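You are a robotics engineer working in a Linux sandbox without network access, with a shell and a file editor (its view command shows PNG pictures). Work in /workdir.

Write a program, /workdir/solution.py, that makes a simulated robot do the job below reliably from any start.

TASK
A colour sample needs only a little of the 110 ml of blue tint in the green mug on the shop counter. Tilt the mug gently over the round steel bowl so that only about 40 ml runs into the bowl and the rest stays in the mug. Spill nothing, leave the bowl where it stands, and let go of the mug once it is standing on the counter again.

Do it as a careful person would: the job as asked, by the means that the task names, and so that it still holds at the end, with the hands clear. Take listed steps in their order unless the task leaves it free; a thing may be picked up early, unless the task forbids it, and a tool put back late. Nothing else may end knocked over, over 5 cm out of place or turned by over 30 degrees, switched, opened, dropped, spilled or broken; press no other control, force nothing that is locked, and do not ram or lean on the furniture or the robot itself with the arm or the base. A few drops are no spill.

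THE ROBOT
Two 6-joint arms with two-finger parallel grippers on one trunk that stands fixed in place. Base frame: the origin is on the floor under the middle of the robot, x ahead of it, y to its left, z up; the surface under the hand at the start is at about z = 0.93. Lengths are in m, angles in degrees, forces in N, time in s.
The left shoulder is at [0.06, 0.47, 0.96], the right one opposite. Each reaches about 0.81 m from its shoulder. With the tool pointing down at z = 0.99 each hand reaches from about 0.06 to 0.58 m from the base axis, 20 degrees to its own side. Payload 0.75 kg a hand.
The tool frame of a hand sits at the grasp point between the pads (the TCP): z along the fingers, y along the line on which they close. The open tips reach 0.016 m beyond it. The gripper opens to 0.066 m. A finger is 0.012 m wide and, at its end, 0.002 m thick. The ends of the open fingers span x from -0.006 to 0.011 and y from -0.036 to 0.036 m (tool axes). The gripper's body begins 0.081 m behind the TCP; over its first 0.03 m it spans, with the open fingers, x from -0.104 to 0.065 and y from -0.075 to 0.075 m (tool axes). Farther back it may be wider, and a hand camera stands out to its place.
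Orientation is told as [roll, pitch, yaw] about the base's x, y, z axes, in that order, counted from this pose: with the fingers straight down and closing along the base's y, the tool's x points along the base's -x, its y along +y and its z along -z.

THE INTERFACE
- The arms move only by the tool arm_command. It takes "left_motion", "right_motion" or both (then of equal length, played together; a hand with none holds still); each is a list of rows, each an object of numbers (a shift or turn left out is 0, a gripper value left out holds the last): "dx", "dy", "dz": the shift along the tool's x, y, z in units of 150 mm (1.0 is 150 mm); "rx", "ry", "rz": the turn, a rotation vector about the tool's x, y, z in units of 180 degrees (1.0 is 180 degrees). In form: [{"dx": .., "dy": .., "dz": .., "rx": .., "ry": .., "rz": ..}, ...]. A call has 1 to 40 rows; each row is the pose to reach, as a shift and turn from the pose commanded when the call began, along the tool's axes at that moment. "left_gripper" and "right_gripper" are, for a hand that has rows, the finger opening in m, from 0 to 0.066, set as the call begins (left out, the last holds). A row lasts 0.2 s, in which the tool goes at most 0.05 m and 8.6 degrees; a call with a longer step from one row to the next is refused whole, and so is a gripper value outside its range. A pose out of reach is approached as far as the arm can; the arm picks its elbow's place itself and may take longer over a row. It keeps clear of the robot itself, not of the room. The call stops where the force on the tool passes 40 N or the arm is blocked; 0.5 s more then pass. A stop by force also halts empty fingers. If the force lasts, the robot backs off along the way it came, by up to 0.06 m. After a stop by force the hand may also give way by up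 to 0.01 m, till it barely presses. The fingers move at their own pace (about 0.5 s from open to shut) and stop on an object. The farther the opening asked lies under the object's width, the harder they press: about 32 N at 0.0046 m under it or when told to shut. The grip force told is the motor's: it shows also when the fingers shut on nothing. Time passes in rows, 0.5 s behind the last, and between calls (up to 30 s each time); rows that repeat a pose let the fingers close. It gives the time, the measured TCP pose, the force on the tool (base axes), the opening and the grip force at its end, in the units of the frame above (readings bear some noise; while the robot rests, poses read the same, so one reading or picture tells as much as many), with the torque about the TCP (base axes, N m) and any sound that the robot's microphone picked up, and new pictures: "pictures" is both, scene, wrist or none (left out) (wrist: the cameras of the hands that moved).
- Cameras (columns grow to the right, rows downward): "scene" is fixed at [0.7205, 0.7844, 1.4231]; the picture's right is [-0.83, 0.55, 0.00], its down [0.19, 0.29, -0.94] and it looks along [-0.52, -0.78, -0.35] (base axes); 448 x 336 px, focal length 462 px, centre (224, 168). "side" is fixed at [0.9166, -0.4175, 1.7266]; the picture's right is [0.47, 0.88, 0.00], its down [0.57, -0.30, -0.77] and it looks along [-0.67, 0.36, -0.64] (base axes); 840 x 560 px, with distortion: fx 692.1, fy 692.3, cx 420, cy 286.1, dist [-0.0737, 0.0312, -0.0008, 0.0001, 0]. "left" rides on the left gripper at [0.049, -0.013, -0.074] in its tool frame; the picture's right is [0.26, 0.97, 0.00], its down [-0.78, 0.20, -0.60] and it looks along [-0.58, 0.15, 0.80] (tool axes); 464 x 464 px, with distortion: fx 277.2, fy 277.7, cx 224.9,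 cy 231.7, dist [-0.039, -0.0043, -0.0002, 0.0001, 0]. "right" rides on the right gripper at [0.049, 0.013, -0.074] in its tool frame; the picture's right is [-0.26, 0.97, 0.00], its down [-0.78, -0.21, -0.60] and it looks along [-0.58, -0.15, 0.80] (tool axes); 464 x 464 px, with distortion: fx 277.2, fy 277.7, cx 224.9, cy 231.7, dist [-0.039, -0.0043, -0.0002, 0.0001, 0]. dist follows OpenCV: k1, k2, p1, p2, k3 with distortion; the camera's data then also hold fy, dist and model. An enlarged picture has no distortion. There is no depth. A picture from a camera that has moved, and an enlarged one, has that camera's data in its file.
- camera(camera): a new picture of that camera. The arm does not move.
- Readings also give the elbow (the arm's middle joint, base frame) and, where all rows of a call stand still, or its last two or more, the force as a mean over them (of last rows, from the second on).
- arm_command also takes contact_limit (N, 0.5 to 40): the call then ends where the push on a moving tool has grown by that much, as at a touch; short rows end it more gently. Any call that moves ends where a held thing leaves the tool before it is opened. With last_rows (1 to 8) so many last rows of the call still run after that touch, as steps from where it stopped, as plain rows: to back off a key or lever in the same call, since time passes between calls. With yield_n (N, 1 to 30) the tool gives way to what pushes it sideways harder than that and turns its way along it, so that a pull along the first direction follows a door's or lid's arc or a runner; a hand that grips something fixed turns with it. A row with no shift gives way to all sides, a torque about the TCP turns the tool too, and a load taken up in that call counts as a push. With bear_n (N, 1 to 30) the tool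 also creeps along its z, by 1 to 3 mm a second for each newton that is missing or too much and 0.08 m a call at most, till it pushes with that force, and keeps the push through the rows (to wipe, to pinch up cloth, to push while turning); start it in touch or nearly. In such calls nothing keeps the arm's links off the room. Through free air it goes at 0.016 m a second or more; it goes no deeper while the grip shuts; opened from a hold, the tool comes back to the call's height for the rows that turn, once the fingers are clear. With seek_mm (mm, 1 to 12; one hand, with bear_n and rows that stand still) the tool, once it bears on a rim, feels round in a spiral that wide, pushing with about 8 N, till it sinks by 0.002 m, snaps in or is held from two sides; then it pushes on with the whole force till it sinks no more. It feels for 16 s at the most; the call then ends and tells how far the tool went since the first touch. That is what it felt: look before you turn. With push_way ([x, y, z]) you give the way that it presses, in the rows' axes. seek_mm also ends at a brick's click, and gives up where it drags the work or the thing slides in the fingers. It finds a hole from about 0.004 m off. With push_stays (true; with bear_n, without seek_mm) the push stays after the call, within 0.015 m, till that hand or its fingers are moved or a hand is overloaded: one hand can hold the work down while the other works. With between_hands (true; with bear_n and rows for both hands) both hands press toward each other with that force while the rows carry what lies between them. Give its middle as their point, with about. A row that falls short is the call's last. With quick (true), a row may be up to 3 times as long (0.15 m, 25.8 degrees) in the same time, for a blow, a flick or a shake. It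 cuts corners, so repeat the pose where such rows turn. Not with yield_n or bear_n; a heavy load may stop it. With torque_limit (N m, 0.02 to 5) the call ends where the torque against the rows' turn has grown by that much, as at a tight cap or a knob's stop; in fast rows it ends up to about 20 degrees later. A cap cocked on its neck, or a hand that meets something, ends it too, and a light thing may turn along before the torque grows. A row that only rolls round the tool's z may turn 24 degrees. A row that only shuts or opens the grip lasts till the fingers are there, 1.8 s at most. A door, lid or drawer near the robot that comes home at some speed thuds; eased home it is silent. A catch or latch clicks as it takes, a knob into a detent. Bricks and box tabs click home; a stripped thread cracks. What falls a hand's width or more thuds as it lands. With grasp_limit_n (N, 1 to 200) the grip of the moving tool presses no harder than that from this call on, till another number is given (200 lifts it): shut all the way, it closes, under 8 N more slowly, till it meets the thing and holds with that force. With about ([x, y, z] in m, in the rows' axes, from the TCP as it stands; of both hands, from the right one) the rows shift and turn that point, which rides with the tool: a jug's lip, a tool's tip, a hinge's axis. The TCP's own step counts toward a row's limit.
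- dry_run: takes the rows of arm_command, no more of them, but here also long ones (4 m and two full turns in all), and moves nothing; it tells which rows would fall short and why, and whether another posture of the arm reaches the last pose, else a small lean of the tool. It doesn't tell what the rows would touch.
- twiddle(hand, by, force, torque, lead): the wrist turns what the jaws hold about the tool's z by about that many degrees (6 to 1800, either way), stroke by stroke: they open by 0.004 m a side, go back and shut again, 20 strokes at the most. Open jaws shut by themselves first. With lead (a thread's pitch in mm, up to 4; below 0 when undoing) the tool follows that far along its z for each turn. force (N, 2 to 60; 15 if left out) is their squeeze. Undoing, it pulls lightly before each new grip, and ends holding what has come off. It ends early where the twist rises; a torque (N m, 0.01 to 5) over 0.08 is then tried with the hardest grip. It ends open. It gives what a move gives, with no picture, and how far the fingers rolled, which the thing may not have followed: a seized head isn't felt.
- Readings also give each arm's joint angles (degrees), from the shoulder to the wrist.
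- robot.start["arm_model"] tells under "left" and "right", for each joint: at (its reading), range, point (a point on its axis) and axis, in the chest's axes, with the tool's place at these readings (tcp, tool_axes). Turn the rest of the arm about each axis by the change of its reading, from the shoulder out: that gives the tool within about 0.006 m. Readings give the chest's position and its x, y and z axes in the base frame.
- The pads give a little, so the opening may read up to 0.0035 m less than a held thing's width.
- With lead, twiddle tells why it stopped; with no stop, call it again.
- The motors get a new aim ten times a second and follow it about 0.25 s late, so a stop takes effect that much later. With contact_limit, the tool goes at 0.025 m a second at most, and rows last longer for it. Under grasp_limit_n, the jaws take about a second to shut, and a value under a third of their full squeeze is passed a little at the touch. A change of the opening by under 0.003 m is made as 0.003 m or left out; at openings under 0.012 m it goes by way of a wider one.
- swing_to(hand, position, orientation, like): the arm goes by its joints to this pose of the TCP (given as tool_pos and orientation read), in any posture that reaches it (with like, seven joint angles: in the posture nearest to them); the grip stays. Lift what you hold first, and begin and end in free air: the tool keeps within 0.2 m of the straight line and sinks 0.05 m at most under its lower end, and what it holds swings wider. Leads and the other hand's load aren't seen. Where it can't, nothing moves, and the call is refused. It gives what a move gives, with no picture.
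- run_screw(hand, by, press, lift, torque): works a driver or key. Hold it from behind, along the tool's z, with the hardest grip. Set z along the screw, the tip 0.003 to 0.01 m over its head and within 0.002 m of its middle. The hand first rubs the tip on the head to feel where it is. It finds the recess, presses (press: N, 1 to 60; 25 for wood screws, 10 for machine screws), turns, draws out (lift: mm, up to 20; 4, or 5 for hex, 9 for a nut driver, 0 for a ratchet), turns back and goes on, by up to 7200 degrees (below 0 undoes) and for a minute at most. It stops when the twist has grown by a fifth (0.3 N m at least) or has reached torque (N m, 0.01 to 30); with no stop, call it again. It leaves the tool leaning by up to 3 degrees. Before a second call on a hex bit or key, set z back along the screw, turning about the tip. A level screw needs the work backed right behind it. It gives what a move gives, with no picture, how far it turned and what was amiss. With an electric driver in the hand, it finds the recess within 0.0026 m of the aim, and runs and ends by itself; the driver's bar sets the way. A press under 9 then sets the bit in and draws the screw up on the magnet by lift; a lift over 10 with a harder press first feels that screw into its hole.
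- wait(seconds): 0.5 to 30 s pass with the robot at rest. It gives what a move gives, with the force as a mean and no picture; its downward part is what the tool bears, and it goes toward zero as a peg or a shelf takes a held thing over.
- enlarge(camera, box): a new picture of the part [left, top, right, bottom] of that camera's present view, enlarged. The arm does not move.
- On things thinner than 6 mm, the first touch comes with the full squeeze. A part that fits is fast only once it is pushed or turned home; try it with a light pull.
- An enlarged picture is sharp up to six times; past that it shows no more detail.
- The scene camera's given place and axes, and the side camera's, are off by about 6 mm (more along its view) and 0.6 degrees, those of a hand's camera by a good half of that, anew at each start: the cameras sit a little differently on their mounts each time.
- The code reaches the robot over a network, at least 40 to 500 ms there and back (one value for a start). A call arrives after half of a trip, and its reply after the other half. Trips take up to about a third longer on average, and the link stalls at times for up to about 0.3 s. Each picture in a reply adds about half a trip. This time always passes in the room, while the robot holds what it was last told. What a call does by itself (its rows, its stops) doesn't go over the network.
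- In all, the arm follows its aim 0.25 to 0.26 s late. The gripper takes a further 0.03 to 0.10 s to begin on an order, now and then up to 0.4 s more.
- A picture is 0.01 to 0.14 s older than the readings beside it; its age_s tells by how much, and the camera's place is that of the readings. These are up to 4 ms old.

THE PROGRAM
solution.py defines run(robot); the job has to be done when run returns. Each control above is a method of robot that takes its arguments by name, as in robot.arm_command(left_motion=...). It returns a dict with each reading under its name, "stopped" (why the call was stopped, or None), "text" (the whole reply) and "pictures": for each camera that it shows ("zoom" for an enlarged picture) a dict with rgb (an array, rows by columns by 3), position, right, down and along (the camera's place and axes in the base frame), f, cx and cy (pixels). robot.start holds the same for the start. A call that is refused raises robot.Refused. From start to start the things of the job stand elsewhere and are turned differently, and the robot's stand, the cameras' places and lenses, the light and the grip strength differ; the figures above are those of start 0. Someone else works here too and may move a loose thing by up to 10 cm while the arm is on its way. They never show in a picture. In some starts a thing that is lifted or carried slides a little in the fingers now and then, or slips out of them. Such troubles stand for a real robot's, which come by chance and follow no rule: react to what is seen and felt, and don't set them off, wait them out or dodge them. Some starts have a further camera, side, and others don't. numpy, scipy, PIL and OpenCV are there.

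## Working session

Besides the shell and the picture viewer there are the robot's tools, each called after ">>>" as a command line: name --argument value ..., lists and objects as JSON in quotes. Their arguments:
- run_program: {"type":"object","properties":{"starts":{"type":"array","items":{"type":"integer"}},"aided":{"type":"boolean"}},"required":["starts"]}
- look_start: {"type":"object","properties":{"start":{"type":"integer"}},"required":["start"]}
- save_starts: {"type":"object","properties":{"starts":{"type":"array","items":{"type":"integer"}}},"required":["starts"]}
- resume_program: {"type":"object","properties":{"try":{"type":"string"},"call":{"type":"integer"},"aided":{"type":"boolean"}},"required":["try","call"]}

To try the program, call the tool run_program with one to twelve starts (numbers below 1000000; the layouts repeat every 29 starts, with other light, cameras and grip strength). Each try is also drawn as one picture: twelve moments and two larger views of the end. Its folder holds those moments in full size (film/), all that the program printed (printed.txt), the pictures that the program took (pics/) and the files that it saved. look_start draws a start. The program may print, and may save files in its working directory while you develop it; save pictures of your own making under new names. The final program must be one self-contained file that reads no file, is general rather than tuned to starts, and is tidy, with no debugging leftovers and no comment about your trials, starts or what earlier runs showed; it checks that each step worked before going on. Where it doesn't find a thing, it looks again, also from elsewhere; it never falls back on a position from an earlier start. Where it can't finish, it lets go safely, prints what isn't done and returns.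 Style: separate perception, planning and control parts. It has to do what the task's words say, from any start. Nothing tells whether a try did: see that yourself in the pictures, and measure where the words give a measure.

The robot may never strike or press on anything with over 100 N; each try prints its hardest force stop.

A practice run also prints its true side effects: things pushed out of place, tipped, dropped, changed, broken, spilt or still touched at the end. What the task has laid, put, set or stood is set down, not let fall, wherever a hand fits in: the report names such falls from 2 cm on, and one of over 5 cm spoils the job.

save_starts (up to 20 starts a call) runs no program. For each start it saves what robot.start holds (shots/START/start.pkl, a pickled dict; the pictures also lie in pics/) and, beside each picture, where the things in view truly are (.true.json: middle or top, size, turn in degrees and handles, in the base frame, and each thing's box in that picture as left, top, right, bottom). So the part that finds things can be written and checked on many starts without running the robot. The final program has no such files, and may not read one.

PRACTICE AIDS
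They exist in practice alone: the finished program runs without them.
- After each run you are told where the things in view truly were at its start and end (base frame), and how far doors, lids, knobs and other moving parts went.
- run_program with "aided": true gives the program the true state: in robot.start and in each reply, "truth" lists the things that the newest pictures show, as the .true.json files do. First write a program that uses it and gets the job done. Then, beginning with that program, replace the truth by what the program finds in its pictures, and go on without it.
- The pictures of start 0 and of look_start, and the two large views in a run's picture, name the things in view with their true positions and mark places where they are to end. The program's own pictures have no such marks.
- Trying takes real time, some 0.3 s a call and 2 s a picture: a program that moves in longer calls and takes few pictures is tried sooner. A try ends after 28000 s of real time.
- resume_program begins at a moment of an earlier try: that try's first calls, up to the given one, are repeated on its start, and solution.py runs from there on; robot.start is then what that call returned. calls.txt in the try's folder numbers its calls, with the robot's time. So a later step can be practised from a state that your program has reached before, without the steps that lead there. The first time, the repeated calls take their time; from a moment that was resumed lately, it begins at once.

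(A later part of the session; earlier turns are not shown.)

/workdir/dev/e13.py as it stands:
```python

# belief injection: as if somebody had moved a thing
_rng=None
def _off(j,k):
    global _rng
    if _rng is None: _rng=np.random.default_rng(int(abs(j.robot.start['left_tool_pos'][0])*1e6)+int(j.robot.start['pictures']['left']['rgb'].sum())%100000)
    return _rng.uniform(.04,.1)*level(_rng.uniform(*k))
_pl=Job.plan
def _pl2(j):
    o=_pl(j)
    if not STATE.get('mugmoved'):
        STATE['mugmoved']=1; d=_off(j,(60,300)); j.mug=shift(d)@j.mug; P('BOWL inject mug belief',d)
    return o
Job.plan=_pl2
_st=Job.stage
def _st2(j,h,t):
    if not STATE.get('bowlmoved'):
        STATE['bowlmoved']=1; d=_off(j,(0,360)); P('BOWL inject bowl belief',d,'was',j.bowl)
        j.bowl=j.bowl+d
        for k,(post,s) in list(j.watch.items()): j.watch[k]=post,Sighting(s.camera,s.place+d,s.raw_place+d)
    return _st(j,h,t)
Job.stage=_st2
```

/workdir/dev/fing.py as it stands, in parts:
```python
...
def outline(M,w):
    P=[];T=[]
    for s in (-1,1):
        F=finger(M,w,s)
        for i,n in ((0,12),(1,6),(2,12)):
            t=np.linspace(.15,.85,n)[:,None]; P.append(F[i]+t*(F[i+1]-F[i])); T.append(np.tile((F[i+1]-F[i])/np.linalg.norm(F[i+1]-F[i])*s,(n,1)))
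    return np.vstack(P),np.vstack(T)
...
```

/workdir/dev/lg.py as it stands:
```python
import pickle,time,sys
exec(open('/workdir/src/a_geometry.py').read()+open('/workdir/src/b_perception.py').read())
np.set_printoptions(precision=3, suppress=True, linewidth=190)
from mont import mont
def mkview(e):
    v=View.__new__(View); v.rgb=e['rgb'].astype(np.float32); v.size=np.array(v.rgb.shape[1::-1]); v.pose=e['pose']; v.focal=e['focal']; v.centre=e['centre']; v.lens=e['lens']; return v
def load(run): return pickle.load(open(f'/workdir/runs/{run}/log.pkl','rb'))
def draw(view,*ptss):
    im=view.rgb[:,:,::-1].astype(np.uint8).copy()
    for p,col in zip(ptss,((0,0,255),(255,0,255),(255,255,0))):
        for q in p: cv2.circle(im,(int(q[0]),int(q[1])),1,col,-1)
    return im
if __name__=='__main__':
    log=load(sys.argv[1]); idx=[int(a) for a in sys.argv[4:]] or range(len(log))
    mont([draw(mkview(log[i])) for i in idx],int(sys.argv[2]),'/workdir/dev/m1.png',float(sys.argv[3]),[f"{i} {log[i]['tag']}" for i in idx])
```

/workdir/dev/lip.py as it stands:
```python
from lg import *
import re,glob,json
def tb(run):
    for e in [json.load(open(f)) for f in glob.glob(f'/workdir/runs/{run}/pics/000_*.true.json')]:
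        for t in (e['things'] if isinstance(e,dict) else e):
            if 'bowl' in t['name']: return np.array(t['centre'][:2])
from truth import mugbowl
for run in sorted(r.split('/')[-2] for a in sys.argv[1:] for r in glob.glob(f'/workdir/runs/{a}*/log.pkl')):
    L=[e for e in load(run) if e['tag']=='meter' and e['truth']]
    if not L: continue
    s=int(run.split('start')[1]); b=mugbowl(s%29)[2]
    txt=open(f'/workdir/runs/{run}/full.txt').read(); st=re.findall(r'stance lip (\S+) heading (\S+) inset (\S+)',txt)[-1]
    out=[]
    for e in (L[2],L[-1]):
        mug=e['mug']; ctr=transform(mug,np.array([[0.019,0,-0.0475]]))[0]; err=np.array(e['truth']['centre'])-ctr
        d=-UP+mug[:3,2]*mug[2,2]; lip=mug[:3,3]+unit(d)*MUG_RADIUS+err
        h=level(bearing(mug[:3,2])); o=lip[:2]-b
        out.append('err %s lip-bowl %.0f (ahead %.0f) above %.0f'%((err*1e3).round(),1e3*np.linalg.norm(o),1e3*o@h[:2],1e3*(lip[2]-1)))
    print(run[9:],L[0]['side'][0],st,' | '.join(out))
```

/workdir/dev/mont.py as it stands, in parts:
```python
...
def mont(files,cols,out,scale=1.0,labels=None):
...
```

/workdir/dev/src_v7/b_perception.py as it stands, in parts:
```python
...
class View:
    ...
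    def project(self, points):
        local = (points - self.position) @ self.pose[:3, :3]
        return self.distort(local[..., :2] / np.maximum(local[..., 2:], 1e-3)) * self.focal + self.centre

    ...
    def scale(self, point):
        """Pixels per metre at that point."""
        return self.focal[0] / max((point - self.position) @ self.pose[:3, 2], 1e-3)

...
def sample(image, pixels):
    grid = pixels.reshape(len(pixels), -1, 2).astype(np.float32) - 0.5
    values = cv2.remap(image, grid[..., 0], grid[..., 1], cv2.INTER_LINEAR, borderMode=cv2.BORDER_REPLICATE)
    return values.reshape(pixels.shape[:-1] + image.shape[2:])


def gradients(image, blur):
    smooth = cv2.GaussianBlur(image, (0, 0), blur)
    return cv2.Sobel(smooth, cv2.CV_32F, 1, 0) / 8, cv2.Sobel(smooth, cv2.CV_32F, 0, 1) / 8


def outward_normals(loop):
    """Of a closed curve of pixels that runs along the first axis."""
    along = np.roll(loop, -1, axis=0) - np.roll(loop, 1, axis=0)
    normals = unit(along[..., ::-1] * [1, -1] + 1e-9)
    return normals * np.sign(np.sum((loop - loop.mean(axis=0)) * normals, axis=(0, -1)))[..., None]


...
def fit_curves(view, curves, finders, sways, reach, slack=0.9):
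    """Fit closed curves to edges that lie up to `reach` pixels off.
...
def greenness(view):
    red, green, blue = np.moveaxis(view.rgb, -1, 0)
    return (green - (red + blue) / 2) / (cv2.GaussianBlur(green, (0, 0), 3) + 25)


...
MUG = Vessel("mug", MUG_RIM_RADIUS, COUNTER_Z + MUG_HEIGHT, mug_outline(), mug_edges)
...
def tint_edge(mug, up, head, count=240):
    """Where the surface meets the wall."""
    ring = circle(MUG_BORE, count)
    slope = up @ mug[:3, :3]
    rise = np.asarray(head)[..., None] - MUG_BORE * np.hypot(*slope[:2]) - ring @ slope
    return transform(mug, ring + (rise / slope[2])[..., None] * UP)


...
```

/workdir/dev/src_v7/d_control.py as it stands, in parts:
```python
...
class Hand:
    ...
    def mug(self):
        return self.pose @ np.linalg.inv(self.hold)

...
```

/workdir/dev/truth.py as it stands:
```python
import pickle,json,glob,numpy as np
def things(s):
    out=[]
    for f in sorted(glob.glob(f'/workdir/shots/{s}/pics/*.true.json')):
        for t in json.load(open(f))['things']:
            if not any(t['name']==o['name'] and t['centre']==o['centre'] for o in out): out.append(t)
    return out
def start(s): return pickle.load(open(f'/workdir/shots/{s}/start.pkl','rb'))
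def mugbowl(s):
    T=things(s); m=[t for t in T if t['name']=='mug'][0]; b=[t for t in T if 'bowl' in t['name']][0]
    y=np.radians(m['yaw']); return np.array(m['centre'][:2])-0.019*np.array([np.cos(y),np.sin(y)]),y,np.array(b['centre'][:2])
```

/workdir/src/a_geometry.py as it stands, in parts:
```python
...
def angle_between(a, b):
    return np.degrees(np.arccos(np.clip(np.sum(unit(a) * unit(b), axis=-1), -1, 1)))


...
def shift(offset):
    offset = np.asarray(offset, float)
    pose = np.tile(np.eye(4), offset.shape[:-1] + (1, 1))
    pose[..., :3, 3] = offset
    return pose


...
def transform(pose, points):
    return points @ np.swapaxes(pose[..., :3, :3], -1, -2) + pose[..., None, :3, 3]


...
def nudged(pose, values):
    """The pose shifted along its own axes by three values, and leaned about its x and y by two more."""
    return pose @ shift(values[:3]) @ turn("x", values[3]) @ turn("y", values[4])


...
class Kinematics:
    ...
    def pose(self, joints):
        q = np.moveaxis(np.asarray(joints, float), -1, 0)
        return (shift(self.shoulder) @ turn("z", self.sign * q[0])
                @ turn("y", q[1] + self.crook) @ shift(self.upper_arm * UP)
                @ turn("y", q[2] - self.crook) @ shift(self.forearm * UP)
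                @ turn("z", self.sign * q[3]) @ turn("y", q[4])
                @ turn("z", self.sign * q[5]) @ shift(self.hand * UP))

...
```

>>> run_program --starts '[291,294,298,315,295,300]' --aided true

```text
start 291: the program ran to its end; ended at 318 s after 193 calls; force stops 0; side effects: none; picture: runs/030_start291/film.png
truly, at the start (base frame, m): mug middle [0.407, 0.217, 0.977], turned 71.0 degrees; cleaner bowl middle [0.38, -0.138, 0.965], turned 128.0 degrees; button blank middle [0.563, -0.46, 0.937], turned 0.0 degrees; button blank middle [0.563, -0.4, 0.937], turned 0.0 degrees; coat button middle [0.56, -0.59, 0.937], turned 0.0 degrees; blank dish middle [0.585, -0.425, 0.941], turned 90.0 degrees; coat button middle [0.56, -0.63, 0.937], turned 0.0 degrees; leather disc middle [0.606, -0.46, 0.935], turned 0.0 degrees; leather disc middle [0.606, -0.4, 0.935], turned 0.0 degrees; coat button middle [0.56, -0.67, 0.937], turned 0.0 degrees; coat button middle [0.61, -0.59, 0.937], turned 0.0 degrees; button dish middle [0.585, -0.65, 0.941], turned 90.0 degrees; wool cone middle [0.632, 0.215, 0.99], turned 0.0 degrees; wool cone middle [0.632, 0.1, 0.99], turned 0.0 degrees; coat button middle [0.61, -0.63, 0.937], turned 0.0 degrees; coat button middle [0.56, -0.71, 0.937], turned 0.0 degrees
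truly, at the end (base frame, m): mug middle [0.402, 0.006, 0.977], turned 37.0 degrees; cleaner bowl middle [0.38, -0.138, 0.965], turned 128.0 degrees
truly, parts that move: ribbon meter crank turns from 0 (shut) to 360 (open) degrees: -0 at the start, -0 to -0 on the way, -0 at the end; ribbon meter turntable turns from 0 (shut) to 360 (open) degrees: -0 at the start, -0 to -0 on the way, -0 at the end; wool winder crank turns from 0 (shut) to 360 (open) degrees: -0 at the start, -0 to -0 on the way, -0 at the end; ribbon pinch lever turns from 0 (shut) to 60 (open) degrees: 0 at the start, 0 to 0 on the way, 0 at the end; wool winder turntable turns from 0 (shut) to 360 (open) degrees: -0 at the start, -0 to -0 on the way, -0 at the end; eyelet press lever turns from 0 (shut) to 55 (open) degrees: -0 at the start, -0 to -0 on the way, -0 at the end; eyelet press punch slides from 0 (shut) to 10 (open) mm: -0 at the start, -0 to -0 on the way, -0 at the end; eyelet press ram slides from 0 (shut) to 37 (open) mm: 0 at the start, 0 to 0 on the way, 0 at the end
  26 mug left [0.394 0.208] hdl 76 V 109.3 rest 69.3
  26 plan left score 7.6 az -70 (array([ 0.383, -0.002]), 80)
  26 BOWL inject mug belief [-0.016  0.073  0.   ]
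Beginning anew: the mug is no longer where the hand was going.
  81 mug left [0.394 0.202] hdl 74 V 109.4 rest 69.4
  81 plan left score 8.3 az -60 (array([0.37 , 0.008]), 70)
Beginning anew: the mug has slid in the fingers.
 142 mug left [0.395 0.184] hdl 60 V 109.4 rest 69.4
 142 plan left score 8.1 az 60 (array([0.384, 0.011]), 40)
 196 mug left [0.381 0.009] hdl 40 V 108.6 rest 68.6
 211 mug right [ 0.383 -0.004] hdl 40 V 108.8 rest 68.8
 211 plan right score 12.8 az -60 False
 229 BOWL inject bowl belief [ 0.06  -0.021  0.   ] was [ 0.374 -0.14   1.   ]
 229 BOWL MOVED [ 0.375 -0.139  1.   ]
 242 stance lip -155 heading 250 inset 0 [50. 56. 62. 68. 74.]
 276 V 69.8 tilt 73.2 head 4.6
 307 mug right [ 0.387 -0.005] hdl 38 V 67.0 rest 68.8
Done: about 42 ml of 40 ml have been poured.

start 294: the program ran to its end; ended at 239 s after 155 calls; force stops 0; side effects: none; picture: runs/030_start294/film.png
truly, at the start (base frame, m): mug middle [0.398, 0.166, 0.977], turned -44.0 degrees; cleaner bowl middle [0.379, -0.173, 0.965], turned 120.0 degrees; button blank middle [0.563, -0.46, 0.937], turned 0.0 degrees; ribbon reel middle [0.575, 0.475, 0.944], turned 0.0 degrees; button blank middle [0.563, -0.4, 0.937], turned 0.0 degrees; wool cone middle [0.575, 0.33, 0.99], turned 0.0 degrees; coat button middle [0.56, -0.59, 0.937], turned 0.0 degrees; blank dish middle [0.585, -0.425, 0.941], turned 90.0 degrees; ribbon reel middle [0.575, 0.59, 0.944], turned 0.0 degrees; coat button middle [0.56, -0.63, 0.937], turned 0.0 degrees; leather disc middle [0.606, -0.46, 0.935], turned 0.0 degrees; leather disc middle [0.606, -0.4, 0.935], turned 0.0 degrees; coat button middle [0.56, -0.67, 0.937], turned 0.0 degrees; coat button middle [0.61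, -0.59, 0.937], turned 0.0 degrees; button dish middle [0.585, -0.65, 0.941], turned 90.0 degrees; coat button middle [0.61, -0.63, 0.937], turned 0.0 degrees
truly, at the end (base frame, m): mug middle [0.386, -0.019, 0.977], turned -84.0 degrees; cleaner bowl middle [0.379, -0.173, 0.965], turned 120.0 degrees
truly, parts that move: ribbon meter crank turns from 0 (shut) to 360 (open) degrees: -0 at the start, -0 to -0 on the way, -0 at the end; ribbon meter zero key slides from 0 (shut) to 3 (open) mm: -0 at the start, -0 to -0 on the way, -0 at the end; ribbon meter turntable turns from 0 (shut) to 360 (open) degrees: -0 at the start, -0 to -0 on the way, -0 at the end; wool winder crank turns from 0 (shut) to 360 (open) degrees: -0 at the start, -0 to -0 on the way, -0 at the end; wool winder turntable turns from 0 (shut) to 360 (open) degrees: -0 at the start, -0 to -0 on the way, -0 at the end; eyelet press lever turns from 0 (shut) to 55 (open) degrees: -0 at the start, -0 to -0 on the way, -0 at the end; eyelet press ram slides from 0 (shut) to 37 (open) mm: 0 at the start, 0 to 0 on the way, 0 at the end; eyelet press punch slides from 0 (shut) to 10 (open) mm: -0 at the start, -0 to -0 on the way, -0 at the end
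  25 mug left [0.387 0.18 ] hdl -46 V 91.7 rest 51.7
  25 plan left score 8.2 az 80 (array([0.382, 0.001]), -70)
  25 BOWL inject mug belief [-0.025  0.062  0.   ]
Beginning anew: the mug is no longer where the hand was going.
  81 mug left [0.387 0.179] hdl -46 V 92.6 rest 52.6
  81 plan left score 7.8 az 80 (array([ 0.382, -0.   ]), -70)
 134 mug right [ 0.38  -0.003] hdl -72 V 93.1 rest 53.1
 134 plan right score 12.9 az 60 False
 152 BOWL inject bowl belief [0.016 0.097 0.   ] was [ 0.378 -0.18   1.   ]
 152 BOWL MOVED [ 0.377 -0.18   1.   ]
 164 stance lip -155 heading 250 inset 0 [53. 59. 65. 71. 77.]
 195 V 54.6 tilt 76.6 head 4.5
 228 mug right [ 0.382 -0.004] hdl -86 V 49.9 rest 53.1
Done: about 43 ml of 40 ml have been poured.

start 298: the program ran to its end; ended at 311 s after 152 calls; force stops 0; side effects: none; picture: runs/030_start298/film.png
truly, at the start (base frame, m): mug middle [0.384, 0.174, 0.977], turned -103.0 degrees; cleaner bowl middle [0.314, -0.211, 0.965], turned -93.0 degrees; button blank middle [0.563, -0.45, 0.937], turned 0.0 degrees; button blank middle [0.563, -0.51, 0.937], turned 0.0 degrees; ribbon reel middle [0.575, 0.477, 0.944], turned 0.0 degrees; blank dish middle [0.585, -0.475, 0.941], turned 90.0 degrees; ribbon reel middle [0.575, 0.362, 0.944], turned 0.0 degrees; leather disc middle [0.606, -0.45, 0.935], turned 0.0 degrees; coat button middle [0.56, -0.64, 0.937], turned 0.0 degrees; leather disc middle [0.606, -0.51, 0.935], turned 0.0 degrees; leather luggage tag middle [0.57, -0.295, 0.931], turned 90.0 degrees; coat button middle [0.56, -0.68, 0.937], turned 0.0 degrees; wool cone middle [0.575, 0.217, 0.99], turned 0.0 degrees; coat button middle [0.61, -0.64, 0.937], turned 0.0 degrees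; coat button middle [0.56, -0.72, 0.937], turned 0.0 degrees; button dish middle [0.585, -0.7, 0.941], turned 90.0 degrees
truly, at the end (base frame, m): mug middle [0.344, -0.049, 0.977], turned -103.0 degrees; cleaner bowl middle [0.314, -0.211, 0.965], turned -93.0 degrees
truly, parts that move: ribbon meter crank turns from 0 (shut) to 360 (open) degrees: -0 at the start, -0 to -0 on the way, -0 at the end; wool winder crank turns from 0 (shut) to 360 (open) degrees: -0 at the start, -0 to -0 on the way, -0 at the end; ribbon meter turntable turns from 0 (shut) to 360 (open) degrees: -0 at the start, -0 to -0 on the way, -0 at the end; ribbon pinch lever turns from 0 (shut) to 60 (open) degrees: 0 at the start, 0 to 0 on the way, 0 at the end; wool winder turntable turns from 0 (shut) to 360 (open) degrees: -0 at the start, -0 to -0 on the way, -0 at the end
  36 mug left [0.391 0.192] hdl -102 V 96.7 rest 56.7
  36 plan left score 8.3 az 110 (array([ 0.346, -0.027]), -100)
  36 BOWL inject mug belief [-0.067 -0.06   0.   ]
Beginning anew: the mug is no longer where the hand was going.
 100 mug left [0.389 0.191] hdl -102 V 96.6 rest 56.6
 100 plan left score 8.3 az 110 (array([ 0.346, -0.028]), -100)
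 170 mug right [ 0.34  -0.029] hdl -100 V 95.1 rest 55.1
 170 plan right score 12.8 az 90 False
 197 BOWL inject bowl belief [ 0.076 -0.046  0.   ] was [ 0.308 -0.22   1.   ]
 197 BOWL MOVED [ 0.308 -0.22   1.   ]
 215 stance lip -155 heading 250 inset 0 [52. 58. 65. 71. 77.]
 259 V 57.5 tilt 75.7 head 4.4
 297 mug right [ 0.344 -0.03 ] hdl -104 V 51.4 rest 55.1
Done: about 44 ml of 40 ml have been poured.

start 315: the program ran to its end; ended at 193 s after 110 calls; force stops 0; side effects: none; picture: runs/030_start315/film.png
truly, at the start (base frame, m): mug middle [0.429, 0.324, 0.977], turned 81.0 degrees; cleaner bowl middle [0.338, -0.136, 0.965], turned 162.0 degrees; button blank middle [0.563, -0.46, 0.937], turned 0.0 degrees; button blank middle [0.563, -0.4, 0.937], turned 0.0 degrees; coat button middle [0.56, -0.59, 0.937], turned 0.0 degrees; blank dish middle [0.585, -0.425, 0.941], turned 90.0 degrees; wool cone middle [0.575, 0.249, 0.99], turned 0.0 degrees; wool cone middle [0.575, 0.134, 0.99], turned 0.0 degrees; coat button middle [0.56, -0.63, 0.937], turned 0.0 degrees; leather disc middle [0.606, -0.46, 0.935], turned 0.0 degrees; leather disc middle [0.606, -0.4, 0.935], turned 0.0 degrees; coat button middle [0.56, -0.67, 0.937], turned 0.0 degrees; coat button middle [0.61, -0.59, 0.937], turned 0.0 degrees; button dish middle [0.585, -0.65, 0.941], turned 90.0 degrees; coat button middle [0.61, -0.63, 0.937], turned 0.0 degrees; coat button middle [0.56, -0.71, 0.937], turned 0.0 degrees
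truly, at the end (base frame, m): mug middle [0.425, 0.328, 0.977], turned 91.0 degrees; cleaner bowl middle [0.338, -0.136, 0.965], turned 162.0 degrees; button blank middle [0.563, -0.46, 0.937], turned 0.0 degrees
truly, parts that move: ribbon meter crank turns from 0 (shut) to 360 (open) degrees: -0 at the start, -0 to -0 on the way, -0 at the end; ribbon meter zero key slides from 0 (shut) to 3 (open) mm: -0 at the start, -0 to -0 on the way, -0 at the end; ribbon pinch lever turns from 0 (shut) to 60 (open) degrees: 0 at the start, 0 to 0 on the way, 0 at the end; ribbon meter turntable turns from 0 (shut) to 360 (open) degrees: -0 at the start, -0 to -0 on the way, -0 at the end; wool winder crank turns from 0 (shut) to 360 (open) degrees: -0 at the start, -0 to -0 on the way, -0 at the end; wool winder turntable turns from 0 (shut) to 360 (open) degrees: -0 at the start, -0 to -0 on the way, -0 at the end
  24 mug left [0.413 0.312] hdl 80 V 87.6 rest 47.6
  24 plan left score 8.6 az 80 False
  24 BOWL inject mug belief [-0.013  0.047  0.   ]
Beginning anew: the mug is no longer where the hand was going.
  66 mug left [0.416 0.3  ] hdl 78 V 87.6 rest 47.6
  66 plan left score 8.6 az 80 False
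  96 BOWL inject bowl belief [ 0.039 -0.091  0.   ] was [ 0.327 -0.136  1.   ]
  96 BOWL MOVED [ 0.327 -0.136  1.   ]
 117 stance lip 124 heading 160 inset 12 [54. 60. 66. 73. 79.]
 142 V 43.4 tilt 74.0 head -0.1
 181 mug left [0.411 0.316] hdl 90 V 38.3 rest 47.6
Done: about 49 ml of 40 ml have been poured.

start 295: the program ran to its end; ended at 195 s after 115 calls; force stops 0; side effects: none; picture: runs/030_start295/film.png
truly, at the start (base frame, m): mug middle [0.404, 0.392, 0.977], turned -30.0 degrees; cleaner bowl middle [0.438, 0.036, 0.965], turned 100.0 degrees; button blank middle [0.563, -0.41, 0.937], turned 0.0 degrees; coat button middle [0.56, -0.54, 0.937], turned 0.0 degrees; coat button middle [0.56, -0.58, 0.937], turned 0.0 degrees; button blank middle [0.563, -0.35, 0.937], turned 0.0 degrees; blank dish middle [0.585, -0.375, 0.941], turned 90.0 degrees; coat button middle [0.56, -0.62, 0.937], turned 0.0 degrees; leather disc middle [0.606, -0.41, 0.935], turned 0.0 degrees; button dish middle [0.585, -0.6, 0.941], turned 90.0 degrees; coat button middle [0.61, -0.54, 0.937], turned 0.0 degrees; coat button middle [0.56, -0.66, 0.937], turned 0.0 degrees; wool cone middle [0.575, 0.34, 0.99], turned 0.0 degrees; leather disc middle [0.606, -0.35, 0.935], turned 0.0 degrees; coat button middle [0.61, -0.58, 0.937], turned 0.0 degrees; coat button middle [0.61, -0.62, 0.937], turned 0.0 degrees
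truly, at the end (base frame, m): mug middle [0.404, 0.397, 0.977], turned -20.0 degrees; cleaner bowl middle [0.438, 0.036, 0.965], turned 100.0 degrees; wool cone middle [0.575, 0.455, 0.99], turned 0.0 degrees; button blank middle [0.563, -0.41, 0.937], turned 0.0 degrees; coat button middle [0.56, -0.54, 0.937], turned 0.0 degrees
truly, parts that move: ribbon meter crank turns from 0 (shut) to 360 (open) degrees: -0 at the start, -0 to -0 on the way, -0 at the end; ribbon pinch lever turns from 0 (shut) to 60 (open) degrees: 0 at the start, 0 to 0 on the way, 0 at the end; ribbon meter turntable turns from 0 (shut) to 360 (open) degrees: -0 at the start, -0 to -0 on the way, -0 at the end; wool winder crank turns from 0 (shut) to 360 (open) degrees: -0 at the start, -0 to -0 on the way, -0 at the end; wool winder turntable turns from 0 (shut) to 360 (open) degrees: -0 at the start, -0 to -0 on the way, -0 at the end; eyelet press lever turns from 0 (shut) to 55 (open) degrees: -0 at the start, -0 to -0 on the way, -0 at the end; eyelet press ram slides from 0 (shut) to 37 (open) mm: 0 at the start, 0 to 0 on the way, 0 at the end; eyelet press punch slides from 0 (shut) to 10 (open) mm: -0 at the start, -0 to -0 on the way, -0 at the end
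  24 mug left [0.39  0.395] hdl -32 V 83.8 rest 43.8
  24 plan left score 12.0 az 150 False
  24 BOWL inject mug belief [-0.009 -0.063  0.   ]
Beginning anew: the mug is no longer where the hand was going.
  65 mug left [0.395 0.401] hdl -32 V 84.2 rest 44.2
  65 plan left score 12.0 az 150 False
  94 BOWL inject bowl belief [-0.025 -0.077  0.   ] was [0.439 0.028 1.   ]
  94 BOWL MOVED [0.439 0.027 1.   ]
 118 stance lip 140 heading 200 inset 13 [54. 61. 67. 73. 80.]
 148 V 46.2 tilt 77.3 head 3.4
 182 mug left [0.389 0.398] hdl -24 V 42.5 rest 44.2
Done: about 42 ml of 40 ml have been poured.

start 300: the program ran to its end; ended at 248 s after 126 calls; force stops 0; side effects: none; picture: runs/030_start300/film.png
truly, at the start (base frame, m): mug middle [0.345, 0.227, 0.977], turned -64.0 degrees; cleaner bowl middle [0.323, -0.046, 0.965], turned 42.0 degrees; wool cone middle [0.471, 0.215, 0.99], turned 0.0 degrees; wool cone middle [0.471, 0.1, 0.99], turned 0.0 degrees; button blank middle [0.563, -0.46, 0.937], turned 0.0 degrees; button blank middle [0.563, -0.4, 0.937], turned 0.0 degrees; ribbon reel middle [0.471, 0.36, 0.944], turned 0.0 degrees; coat button middle [0.56, -0.59, 0.937], turned 0.0 degrees; blank dish middle [0.585, -0.425, 0.941], turned 90.0 degrees; coat button middle [0.56, -0.63, 0.937], turned 0.0 degrees; leather disc middle [0.606, -0.46, 0.935], turned 0.0 degrees; leather disc middle [0.606, -0.4, 0.935], turned 0.0 degrees; coat button middle [0.56, -0.67, 0.937], turned 0.0 degrees; coat button middle [0.61, -0.59, 0.937], turned 0.0 degrees; button dish middle [0.585, -0.65, 0.941], turned 90.0 degrees; coat button middle [0.61, -0.63, 0.937], turned 0.0 degrees
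truly, at the end (base frame, m): mug middle [0.347, 0.226, 0.977], turned -58.0 degrees; cleaner bowl middle [0.323, -0.046, 0.965], turned 42.0 degrees; ribbon reel middle [0.471, 0.475, 0.944], turned 0.0 degrees; ribbon reel middle [0.471, 0.36, 0.944], turned 0.0 degrees; wool cone middle [0.471, 0.215, 0.99], turned 0.0 degrees; button blank middle [0.563, -0.46, 0.937], turned 0.0 degrees
truly, parts that move: ribbon meter crank turns from 0 (shut) to 360 (open) degrees: -0 at the start, -0 to -0 on the way, -0 at the end; wool winder crank turns from 0 (shut) to 360 (open) degrees: -0 at the start, -0 to -0 on the way, -0 at the end; wool winder turntable turns from 0 (shut) to 360 (open) degrees: -0 at the start, -0 to -0 on the way, -0 at the end
  35 mug left [0.339 0.242] hdl -62 V 94.8 rest 54.8
  35 plan left score 11.5 az 150 False
  35 BOWL inject mug belief [0.031 0.07  0.   ]
Beginning anew: the mug is no longer where the hand was going.
  82 mug left [0.336 0.243] hdl -62 V 95.4 rest 55.4
  82 plan left score 11.4 az 150 False
 120 BOWL inject bowl belief [-0.039 -0.052  0.   ] was [ 0.328 -0.051  1.   ]
 120 BOWL MOVED [ 0.329 -0.05   1.   ]
 141 stance lip 154 heading 200 inset 0 [52. 58. 65. 71. 77.]
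 194 V 57.4 tilt 77.1 head 5.5
 233 mug left [0.34  0.241] hdl -56 V 48.7 rest 55.4
Done: about 47 ml of 40 ml have been poured.
```

```bash
cd /workdir; cd dev; python3 lip.py 030; grep -v "servo" ../runs/030_start315/full.txt | sed -n '/stance/,$p' | cut -c1-130; cat ds.py; python3 ds.py 027 | cut -c1-250
```

```text
291 r ('-155', '250', '0') err [-1.  2. -5.] lip-bowl 4 (ahead -0) above 57 | err [-1.  3. -5.] lip-bowl 6 (ahead -0) above 44
294 r ('-155', '250', '0') err [-4.  4. -8.] lip-bowl 7 (ahead 5) above 51 | err [-6.  6. -9.] lip-bowl 8 (ahead 4) above 35
295 l ('140', '200', '13') err [10.  7.  4.] lip-bowl 17 (ahead -15) above 67 | err [9. 6. 7.] lip-bowl 15 (ahead -13) above 52
298 r ('-155', '250', '0') err [ -8.   5. -13.] lip-bowl 15 (ahead 9) above 45 | err [-11.   8. -12.] lip-bowl 16 (ahead 8) above 30
300 l ('154', '200', '0') err [ 1.  5. -4.] lip-bowl 6 (ahead -6) above 55 | err [ 1.  5. -4.] lip-bowl 7 (ahead -7) above 44
315 l ('124', '160', '12') err [-36. -24.  12.] lip-bowl 54 (ahead 44) above 80 | err [-41. -26.   7.] lip-bowl 60 (ahead 48) above 55
 117 stance lip 124 heading 160 inset 12 [54. 60. 66. 73. 79.]
 117   hold r35.3 d15.0 lean -15.3/-0.3 az84 w4.8 tilt 53.2 true 58 F28 q [  72   35   50  -53   51 -154]
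 117 METER tilt 56.3 bias 1.1 up [ 3.6 -2.6]
 123   hold r35.3 d14.9 lean -15.2/0.4 az84 w4.8 tilt 56.7 true 61 F31 q [  73   34   56  -62   47 -145]
 123 METER tilt 56.1 bias 2.7 up [2.3 0.1]
 127   hold r35.4 d14.4 lean -14.9/0.9 az84 w4.6 tilt 63.8 true 67 F28 q [  74   32   63  -76   46 -132]
 127 V 88.4 tilt 63.3 head -0.9
 130   hold r35.4 d14.3 lean -14.8/1.2 az85 w4.6 tilt 66.2 true 69 F18 q [  75   32   66  -82   47 -126]
 130 V 86.2 tilt 65.9 head 1.2
 132   hold r35.5 d14.9 lean -16.2/1.8 az84 w4.6 tilt 67.8 true 72 F7 q [  75   31   68  -88   47 -121]
 132 V 68.6 tilt 67.2 head -1.0
 135   hold r35.3 d14.8 lean -15.2/1.1 az85 w4.6 tilt 71.7 true 74 F2 q [  75   32   70  -94   48 -117]
 135 V 64.1 tilt 69.8 head 0.6
 137   hold r35.3 d14.6 lean -14.9/1.2 az85 w4.6 tilt 71.9 true 74 F3 q [  75   32   71  -95   48 -115]
 137 V 61.2 tilt 69.9 head 0.0
 139   hold r35.3 d15.7 lean -16.7/1.6 az84 w4.6 tilt 71.7 true 75 F3 q [  76   32   71  -97   49 -113]
 139 V 52.0 tilt 71.4 head -0.6
 142   hold r35.7 d14.2 lean -15.7/2.1 az84 w4.6 tilt 74.8 true 78 F4 q [  76   32   73 -102   50 -109]
 142 V 43.4 tilt 74.0 head -0.1
 146   hold r35.2 d14.9 lean -15.2/1.3 az85 w4.6 tilt 54.8 true 59 F27 q [  73   35   50  -58   52 -151]
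 150   hold r35.3 d14.7 lean -15.6/1.5 az84 w4.6 tilt 35.3 true 41 F28 q [  71   34   48  -46   81 -147]
 153   hold r35.2 d15.1 lean -15.2/1.2 az85 w4.6 tilt 20.9 true 25 F26 q [  64   27   56  -34   93 -133]
 157   hold r35.3 d14.9 lean -15.3/1.5 az85 w4.4 tilt 6.7 true 5 F23 q [  51   19   70  -14   94 -118]
 160   hold r35.2 d15.2 lean -15.2/1.1 az85 w4.6 tilt 8.0 true 3 F18 q [  42   11   81  -12   95 -101]
 164   hold r35.1 d15.3 lean -15.1/1.0 az85 w4.6 tilt 7.7 true 1 F17 q [ 29   5  88  -9  96 -85]
 181 mug left [0.411 0.316] hdl 90 V 38.3 rest 47.6
Done: about 49 ml of 40 ml have been poured.
import re,glob,sys
for f in sorted(glob.glob(f'/workdir/runs/{sys.argv[1]}*/full.txt')):
    t=open(f).read(); V=re.findall(r'(\d+) V ([\d.]+) tilt ([\d.]+) head ([-\d.]+)',t); M=re.findall(r'mug (\w+) .* V ([\d.]+) rest ([\d.]+)',t)
    if V: r=float(M[-1][2]); print(f.split('/')[-2],'V0 %.0f'%(r+40),'end %+.1f'%(float(M[-1][1])-r),' '.join('%.0f/%s'%(float(v[1])-r,v[3]) for v in V[-9:]),'n',len(V))
027_start203 V0 84 end -2.4 33/5.5 27/4.7 22/5.0 16/5.3 10/4.9 8/4.7 5/4.5 4/4.3 2/4.3 n 12
027_start204 V0 98 end -1.3 40/4.2 35/5.2 26/5.3 19/5.0 14/4.9 9/4.8 6/4.8 3/4.3 1/4.2 n 11
027_start205 V0 104 end -0.6 13/4.9 7/2.4 7/2.9 6/2.6 6/3.0 6/2.7 4/3.5 3/3.3 2/3.3 n 13
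027_start208 V0 84 end -1.9 39/2.6 35/4.0 24/4.4 16/4.2 10/3.9 6/3.5 4/3.2 3/3.3 1/3.3 n 10
027_start209 V0 77 end -3.7 25/4.9 18/5.2 14/4.7 10/4.6 7/4.3 6/4.4 4/4.5 3/4.2 2/4.6 n 13
027_start211 V0 99 end -0.4 40/-0.0 40/3.1 39/4.7 23/4.4 19/4.0 16/4.1 11/4.1 6/4.2 2/4.0 n 9
027_start212 V0 87 end +0.0 15/3.1 14/3.3 12/3.5 9/3.5 8/3.4 6/3.2 5/3.4 3/3.3 2/3.5 n 13
027_start213 V0 81 end -7.3 14/5.8 11/5.3 9/5.3 8/5.2 7/5.3 5/5.1 4/5.1 4/5.6 2/5.2 n 19
027_start214 V0 87 end -5.4 27/5.4 22/4.5 18/5.4 12/4.7 10/4.9 7/4.5 5/4.4 4/4.7 2/4.5 n 13
```

```bash
cd /workdir/dev; grep -v "servo" ../runs/030_start315/full.txt | sed -n '/ 66 mug/,/stance/p' | cut -c1-150; grep "bowl " ../runs/030_start315/full.txt; cat > v2.py <<'E'
from lg import *
from PIL import Image
L=load(sys.argv[1]); ims=[]
for e in L:
    if e['tag'] in('coarse','fine'):
        v=mkview(e); pts=[v.project(transform(e['mug'],MUG.outline[::3]))]
        if e['out'] is not None: pts.append(v.project(transform(e['out'],MUG.outline[::3])))
        ims.append(cv2.resize(draw(v,*pts),(448,448)))
M=[e for e in L if e['tag']=='meter']
for e in (M[2],M[4],M[-1]): ims.append(cv2.resize(draw(mkview(e),mkview(e).project(tint_edge(e['tool']@np.linalg.inv(e['mhold']),*e['surf']))),(448,448)))
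mont(ims,3,'/workdir/dev/m1.png',1.0,[str(i) for i in range(len(ims))])
E
python3 v2.py 030_start315
```

```text
  66 mug left [0.416 0.3  ] hdl 78 V 87.6 rest 47.6
  66 plan left score 8.6 az 80 False
  89   hold r33.9 d17.3 lean -24.1/0.9 az77 w7.6 tilt 7.4 true 0 F9 q [ 33   6  95 -19  89 -78]
  92   hold r35.3 d15.5 lean -15.3/-1.8 az83 w4.8 tilt 9.7 true 9 F12 q [ 33   6  92 -18  93 -79]
  96   hold r35.2 d15.6 lean -15.3/-1.9 az83 w4.8 tilt 7.8 true 0 F11 q [ 29   4  91 -10  91 -83]
  96 BOWL inject bowl belief [ 0.039 -0.091  0.   ] was [ 0.327 -0.136  1.   ]
  96 BOWL MOVED [ 0.327 -0.136  1.   ]
 102   hold r35.3 d15.4 lean -15.4/-1.6 az83 w4.8 tilt 6.5 true 2 F18 q [  43    9   83  -12   90 -102]
 105   hold r35.4 d15.1 lean -15.5/-1.2 az83 w4.8 tilt 8.1 true 8 F22 q [  52   19   70  -16   92 -119]
 109   hold r35.3 d15.3 lean -15.3/-1.4 az83 w4.8 tilt 22.4 true 26 F23 q [  64   27   56  -33   89 -135]
 112   hold r35.5 d15.0 lean -15.5/-1.1 az83 w4.8 tilt 37.5 true 43 F15 q [  70   31   48  -44   76 -149]
 115   hold r35.5 d14.7 lean -15.1/-0.3 az83 w4.8 tilt 53.5 true 58 F5 q [  72   35   50  -53   50 -154]
 117 bowlcheck same
 117 BOWL lip None coarse [  3.  38. -42.]
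 117 stance lip 124 heading 160 inset 12 [54. 60. 66. 73. 79.]
  13 bowl [ 0.325 -0.135  1.   ] [array([ 0.307, -0.144]), array([ 0.32 , -0.128])]
  44 bowl [ 0.327 -0.136  1.   ] [array([ 0.31 , -0.145]), array([ 0.321, -0.128])]
  96 BOWL inject bowl belief [ 0.039 -0.091  0.   ] was [ 0.327 -0.136  1.   ]
```

View /workdir/dev/m1.png

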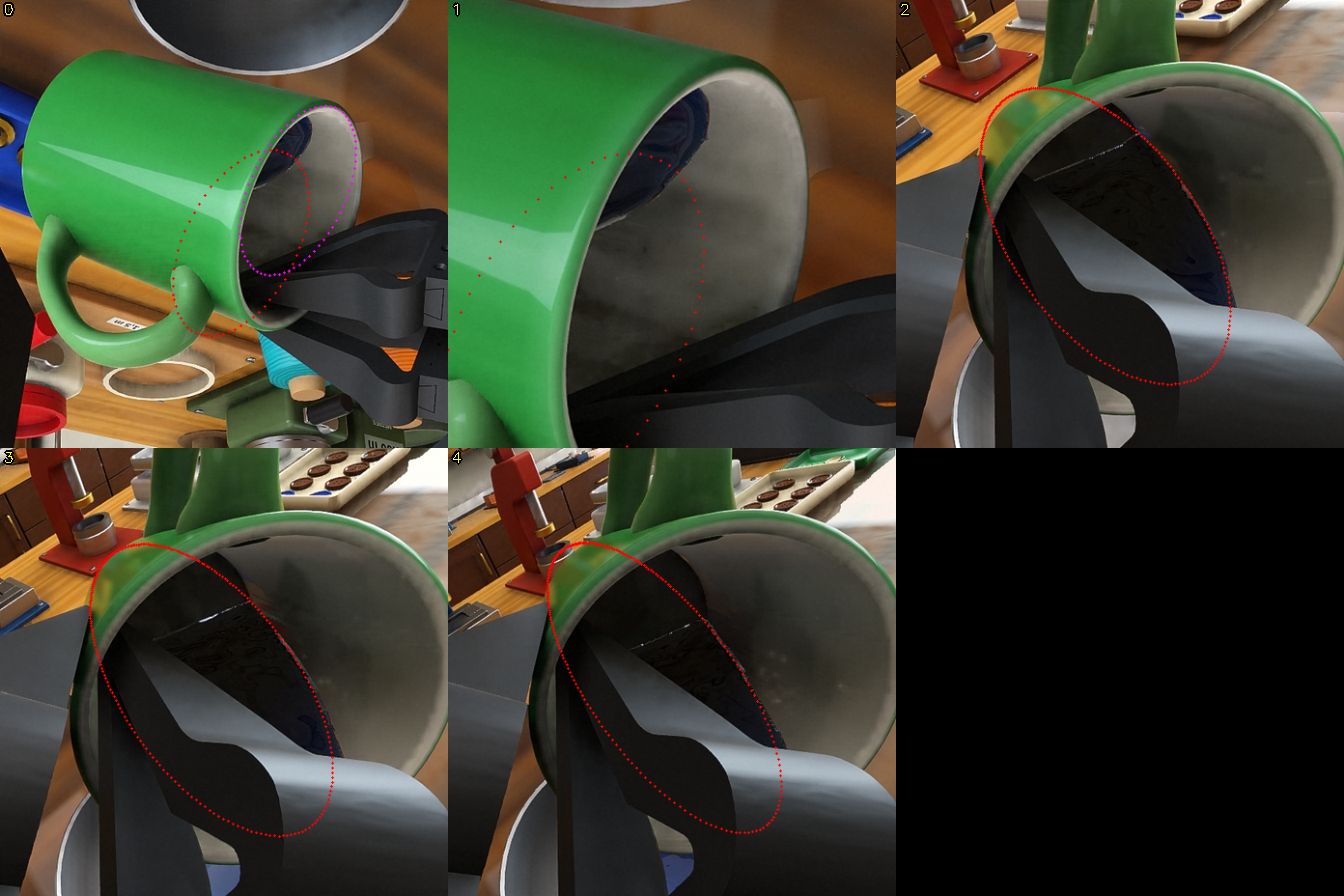

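```bash
cd /workdir/dev; cat > lr.py <<'E'
from lg import *
import glob
from multiprocessing import Pool
def score_grid(view,mug,reach,slopes,step=.0015,nd=5):
    across = slice(-reach, reach, step)
    offsets = np.mgrid[across, across, -reach:reach:nd*1j].reshape(3, -1).T @ view.pose[:3, :3].T
    pixels = view.project(transform(mug, MUG.outline[::4])[:, None] + offsets)
    normals = outward_normals(pixels)
    dx, dy = (sample(slope, pixels) for slope in slopes)
    rise = dx * normals[..., 0] + dy * normals[..., 1] - 2 * np.abs(dx * normals[..., 1] - dy * normals[..., 0])
    white = sample(view.rgb, pixels - 5 * normals)
    white = white.min(axis=-1) > 0.62 * white.max(axis=-1)
    sc=(rise.clip(0, 0.01) * white).sum(axis=0)
    return offsets,sc
def fr(view,guess,reach,sway):
    values,(seen,)=fit_curves(view, lambda trial: [transform(nudged(guess, trial), MUG.outline)], [MUG.edges],[0.05] * 3 + [sway] * 2, reach * view.scale(guess[:3, 3]), .9)
    return nudged(guess,values),seen
def job(r):
    run=r.split('/')[-2]; L=load(run); idx=[i for i,e in enumerate(L) if e['tag']=='fine']
    if not idx: return ''
    f=L[idx[0]]; c=[e for e in L[:idx[0]] if e['tag']=='coarse'][-1]; v=mkview(c); mug=c['mug']
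    rel=lambda m:((m-mug)[:3,3]*1e3).round()
    out='%s %s face %3.0f old %s'%(run[:3]+run[9:],f['side'][0],angle_between(v.position-mug[:3,3],mug[:3,2]),None if f['out'] is None else rel(f['out']))
    slopes=gradients(greenness(v),2.0)
    o,sc=score_grid(v,mug,.05,slopes); sc=sc.reshape(-1,5); o=o.reshape(-1,5,3)
    fits=[fr(v,shift(o[sc[:,k].argmax(),k])@mug,.008,5.0) for k in range(5)]
    m,seen=max(fits,key=lambda x:x[1])
    out+=' | multi %s seen %s lean %.0f'%(rel(m),np.round([x[1] for x in fits],2),angle_between(m[:3,2],mug[:3,2]))
    return out
if __name__=='__main__':
    R=sorted(x for a in sys.argv[1:] for x in glob.glob(f'/workdir/runs/{a}*/log.pkl'))
    print('\n'.join(filter(None,Pool(2).map(job,R))))
E
time python3 lr.py 021 022 023 024 025 027 028 029 030
```

```text
0210 l face  53 old [-2. -0.  1.] | multi [-1.  0.  0.] seen [0.62 0.62 0.62 0.62 0.62] lean 3
0211 r face  33 old [-3. 10.  7.] | multi [-2.  9.  6.] seen [0.73 0.73 0.73 0.73 0.73] lean 5
021123 l face  54 old [-23. -20.   3.] | multi [-22. -20.   3.] seen [0.58 0.58 0.58 0.58 0.58] lean 5
021137 r face  24 old [-15.   6.   5.] | multi [-14.   4.   4.] seen [0.57 0.57 0.57 0.57 0.57] lean 2
02126 r face  19 old [-20.  -9.   1.] | multi [-18. -12.  -1.] seen [0.64 0.64 0.64 0.64 0.64] lean 3
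02127 r face  26 old [-22.  22.  12.] | multi [-22.  21.  12.] seen [0.7 0.7 0.7 0.7 0.7] lean 5
0214 r face  27 old [-20.  14.  11.] | multi [-19.  12.  10.] seen [0.68 0.68 0.68 0.68 0.68] lean 3
0217 l face  52 old [-26. -22.   3.] | multi [-25. -21.   3.] seen [0.66 0.66 0.66 0.66 0.66] lean 5
0221 l face  56 old [-22. -18.   9.] | multi [-21. -17.   8.] seen [0.55 0.55 0.55 0.55 0.55] lean 4
022123 l face  54 old [-23. -19.   2.] | multi [-22. -19.   2.] seen [0.54 0.55 0.55 0.54 0.54] lean 5
023123 l face  47 old [-22. -21.   8.] | multi [-21. -20.   7.] seen [0.72 0.72 0.72 0.72 0.72] lean 5
024123 l face  54 old [-23. -20.   3.] | multi [-23. -20.   3.] seen [0.56 0.56 0.56 0.56 0.56] lean 5
024137 r face  23 old [-15.   5.   4.] | multi [-14.   4.   3.] seen [0.57 0.57 0.57 0.57 0.57] lean 2
027203 r face  17 old [-7.  6.  0.] | multi [-6.  5.  0.] seen [0.62 0.62 0.62 0.62 0.62] lean 4
027204 r face  21 old [-1. 10.  4.] | multi [-0.  8.  4.] seen [0.66 0.66 0.66 0.66 0.66] lean 3
027205 l face  84 old [-2. -8.  1.] | multi [-2. -8.  1.] seen [0.42 0.66 0.66 0.66 0.65] lean 3
027208 l face  31 old [  1. -15.   2.] | multi [  2. -14.   2.] seen [0.7 0.7 0.7 0.7 0.7] lean 2
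027209 l face  51 old [-16. -23.   2.] | multi [-16. -23.   1.] seen [0.7 0.7 0.7 0.7 0.7] lean 1
027211 r face  32 old [-11.  12.   9.] | multi [-10.  11.   8.] seen [0.6 0.6 0.6 0.6 0.6] lean 8
027212 l face  48 old [-11. -14.   6.] | multi [-11. -13.   5.] seen [0.7 0.7 0.7 0.7 0.7] lean 1
027213 l face  46 old [ 1. -6. -3.] | multi [ 2. -5. -4.] seen [0.7 0.7 0.7 0.7 0.7] lean 2
027214 l face  51 old [ -4. -15.  -2.] | multi [ -3. -14.  -2.] seen [0.68 0.68 0.68 0.68 0.68] lean 2
028215 l face  50 old [-1. -9.  1.] | multi [-1. -9.  1.] seen [0.72 0.72 0.72 0.72 0.71] lean 1
028216 l face  37 old [  3. -17.   9.] | multi [  4. -17.   9.] seen [0.76 0.76 0.76 0.76 0.76] lean 2
028217 l face  25 old [ 2. -8.  3.] | multi [ 2. -9.  3.] seen [0.66 0.66 0.66 0.66 0.66] lean 5
028218 l face  31 old [-3. -3. -3.] | multi [-3. -3. -3.] seen [0.73 0.73 0.73 0.73 0.73] lean 4
028219 r face  60 old [-21.   7.   7.] | multi [-19.   4.   6.] seen [0.36 0.36 0.37 0.36 0.36] lean 6
028220 r face  69 old [-17.  21.   6.] | multi [-16.  19.   5.] seen [0.46 0.46 0.46 0.46 0.46] lean 6
028221 l face  45 old [ 12. -10.  -8.] | multi [13. -9. -9.] seen [0.74 0.74 0.74 0.74 0.74] lean 6
028222 l face  38 old [-21.  -7.   3.] | multi [-22.  -8.   4.] seen [0.7  0.71 0.71 0.71 0.71] lean 4
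028223 r face  46 old [-11.  -3.   5.] | multi [-11.  -4.   5.] seen [0.68 0.68 0.68 0.68 0.68] lean 2
028224 r face  31 old [-14.   6.   6.] | multi [-13.   4.   5.] seen [0.7 0.7 0.7 0.7 0.7] lean 2
028225 l face  56 old [ -3. -13.  -2.] | multi [ -3. -13.  -2.] seen [0.41 0.66 0.66 0.66 0.66] lean 5
028239 l face  41 old [-22. -21.   8.] | multi [-22. -20.   8.] seen [0.73 0.73 0.73 0.73 0.73] lean 5
029227 l face  26 old [-17. -27.  11.] | multi [-16. -27.  10.] seen [0.66 0.66 0.66 0.66 0.66] lean 5
029228 r face 108 old None | multi [-25. -54.  -0.] seen [0.   0.06 0.   0.   0.06] lean 2
029229 r face 103 old None | multi [-10. -52.   3.] seen [0.08 0.08 0.09 0.09 0.1 ] lean 7
029230 r face 103 old None | multi [ 19. -19.  18.] seen [0.   0.   0.   0.08 0.07] lean 2
029231 l face  28 old [ 3. -9. -7.] | multi [ 4. -9. -8.] seen [0.74 0.74 0.74 0.74 0.74] lean 6
029232 r face  34 old [-12.   5.  -3.] | multi [-11.   4.  -3.] seen [0.74 0.74 0.74 0.74 0.74] lean 4
029233 r face 103 old None | multi [ -3. -15.  10.] seen [0.08 0.08 0.08 0.09 0.09] lean 4
029235 l face  39 old [ 2. -0. -7.] | multi [ 2.  1. -8.] seen [0.77 0.78 0.78 0.78 0.77] lean 3
029236 r face 108 old None | multi [-39.  14.  19.] seen [0.03 0.04 0.03 0.04 0.04] lean 3
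029240 r face 110 old None | multi [-14. -48.  -5.] seen [0.06 0.07 0.07 0.07 0.08] lean 3
029268 r face  45 old [-3. 12.  4.] | multi [-3. 11.  4.] seen [0.72 0.72 0.72 0.72 0.72] lean 5
030291 r face 103 old None | multi [  1. -12.   9.] seen [0.08 0.07 0.08 0.1  0.08] lean 5
030294 r face 108 old None | multi [-29.  14.  23.] seen [0.08 0.08 0.08 0.08 0.08] lean 4
030295 l face  24 old [ -0. -13.   3.] | multi [  0. -12.   2.] seen [0.66 0.66 0.66 0.66 0.66] lean 1
030298 r face 111 old None | multi [-23. -27.   6.] seen [0.06 0.07 0.06 0.08 0.07] lean 3
030300 l face  30 old [-1. -9. -2.] | multi [-0. -9. -2.] seen [0.76 0.77 0.77 0.77 0.77] lean 3
030315 l face  57 old None | multi [-43. -20.  14.] seen [0.42 0.42 0.42 0.25 0.25] lean 8
real	0m15.740s
user	0m26.967s
sys	0m2.607s
```

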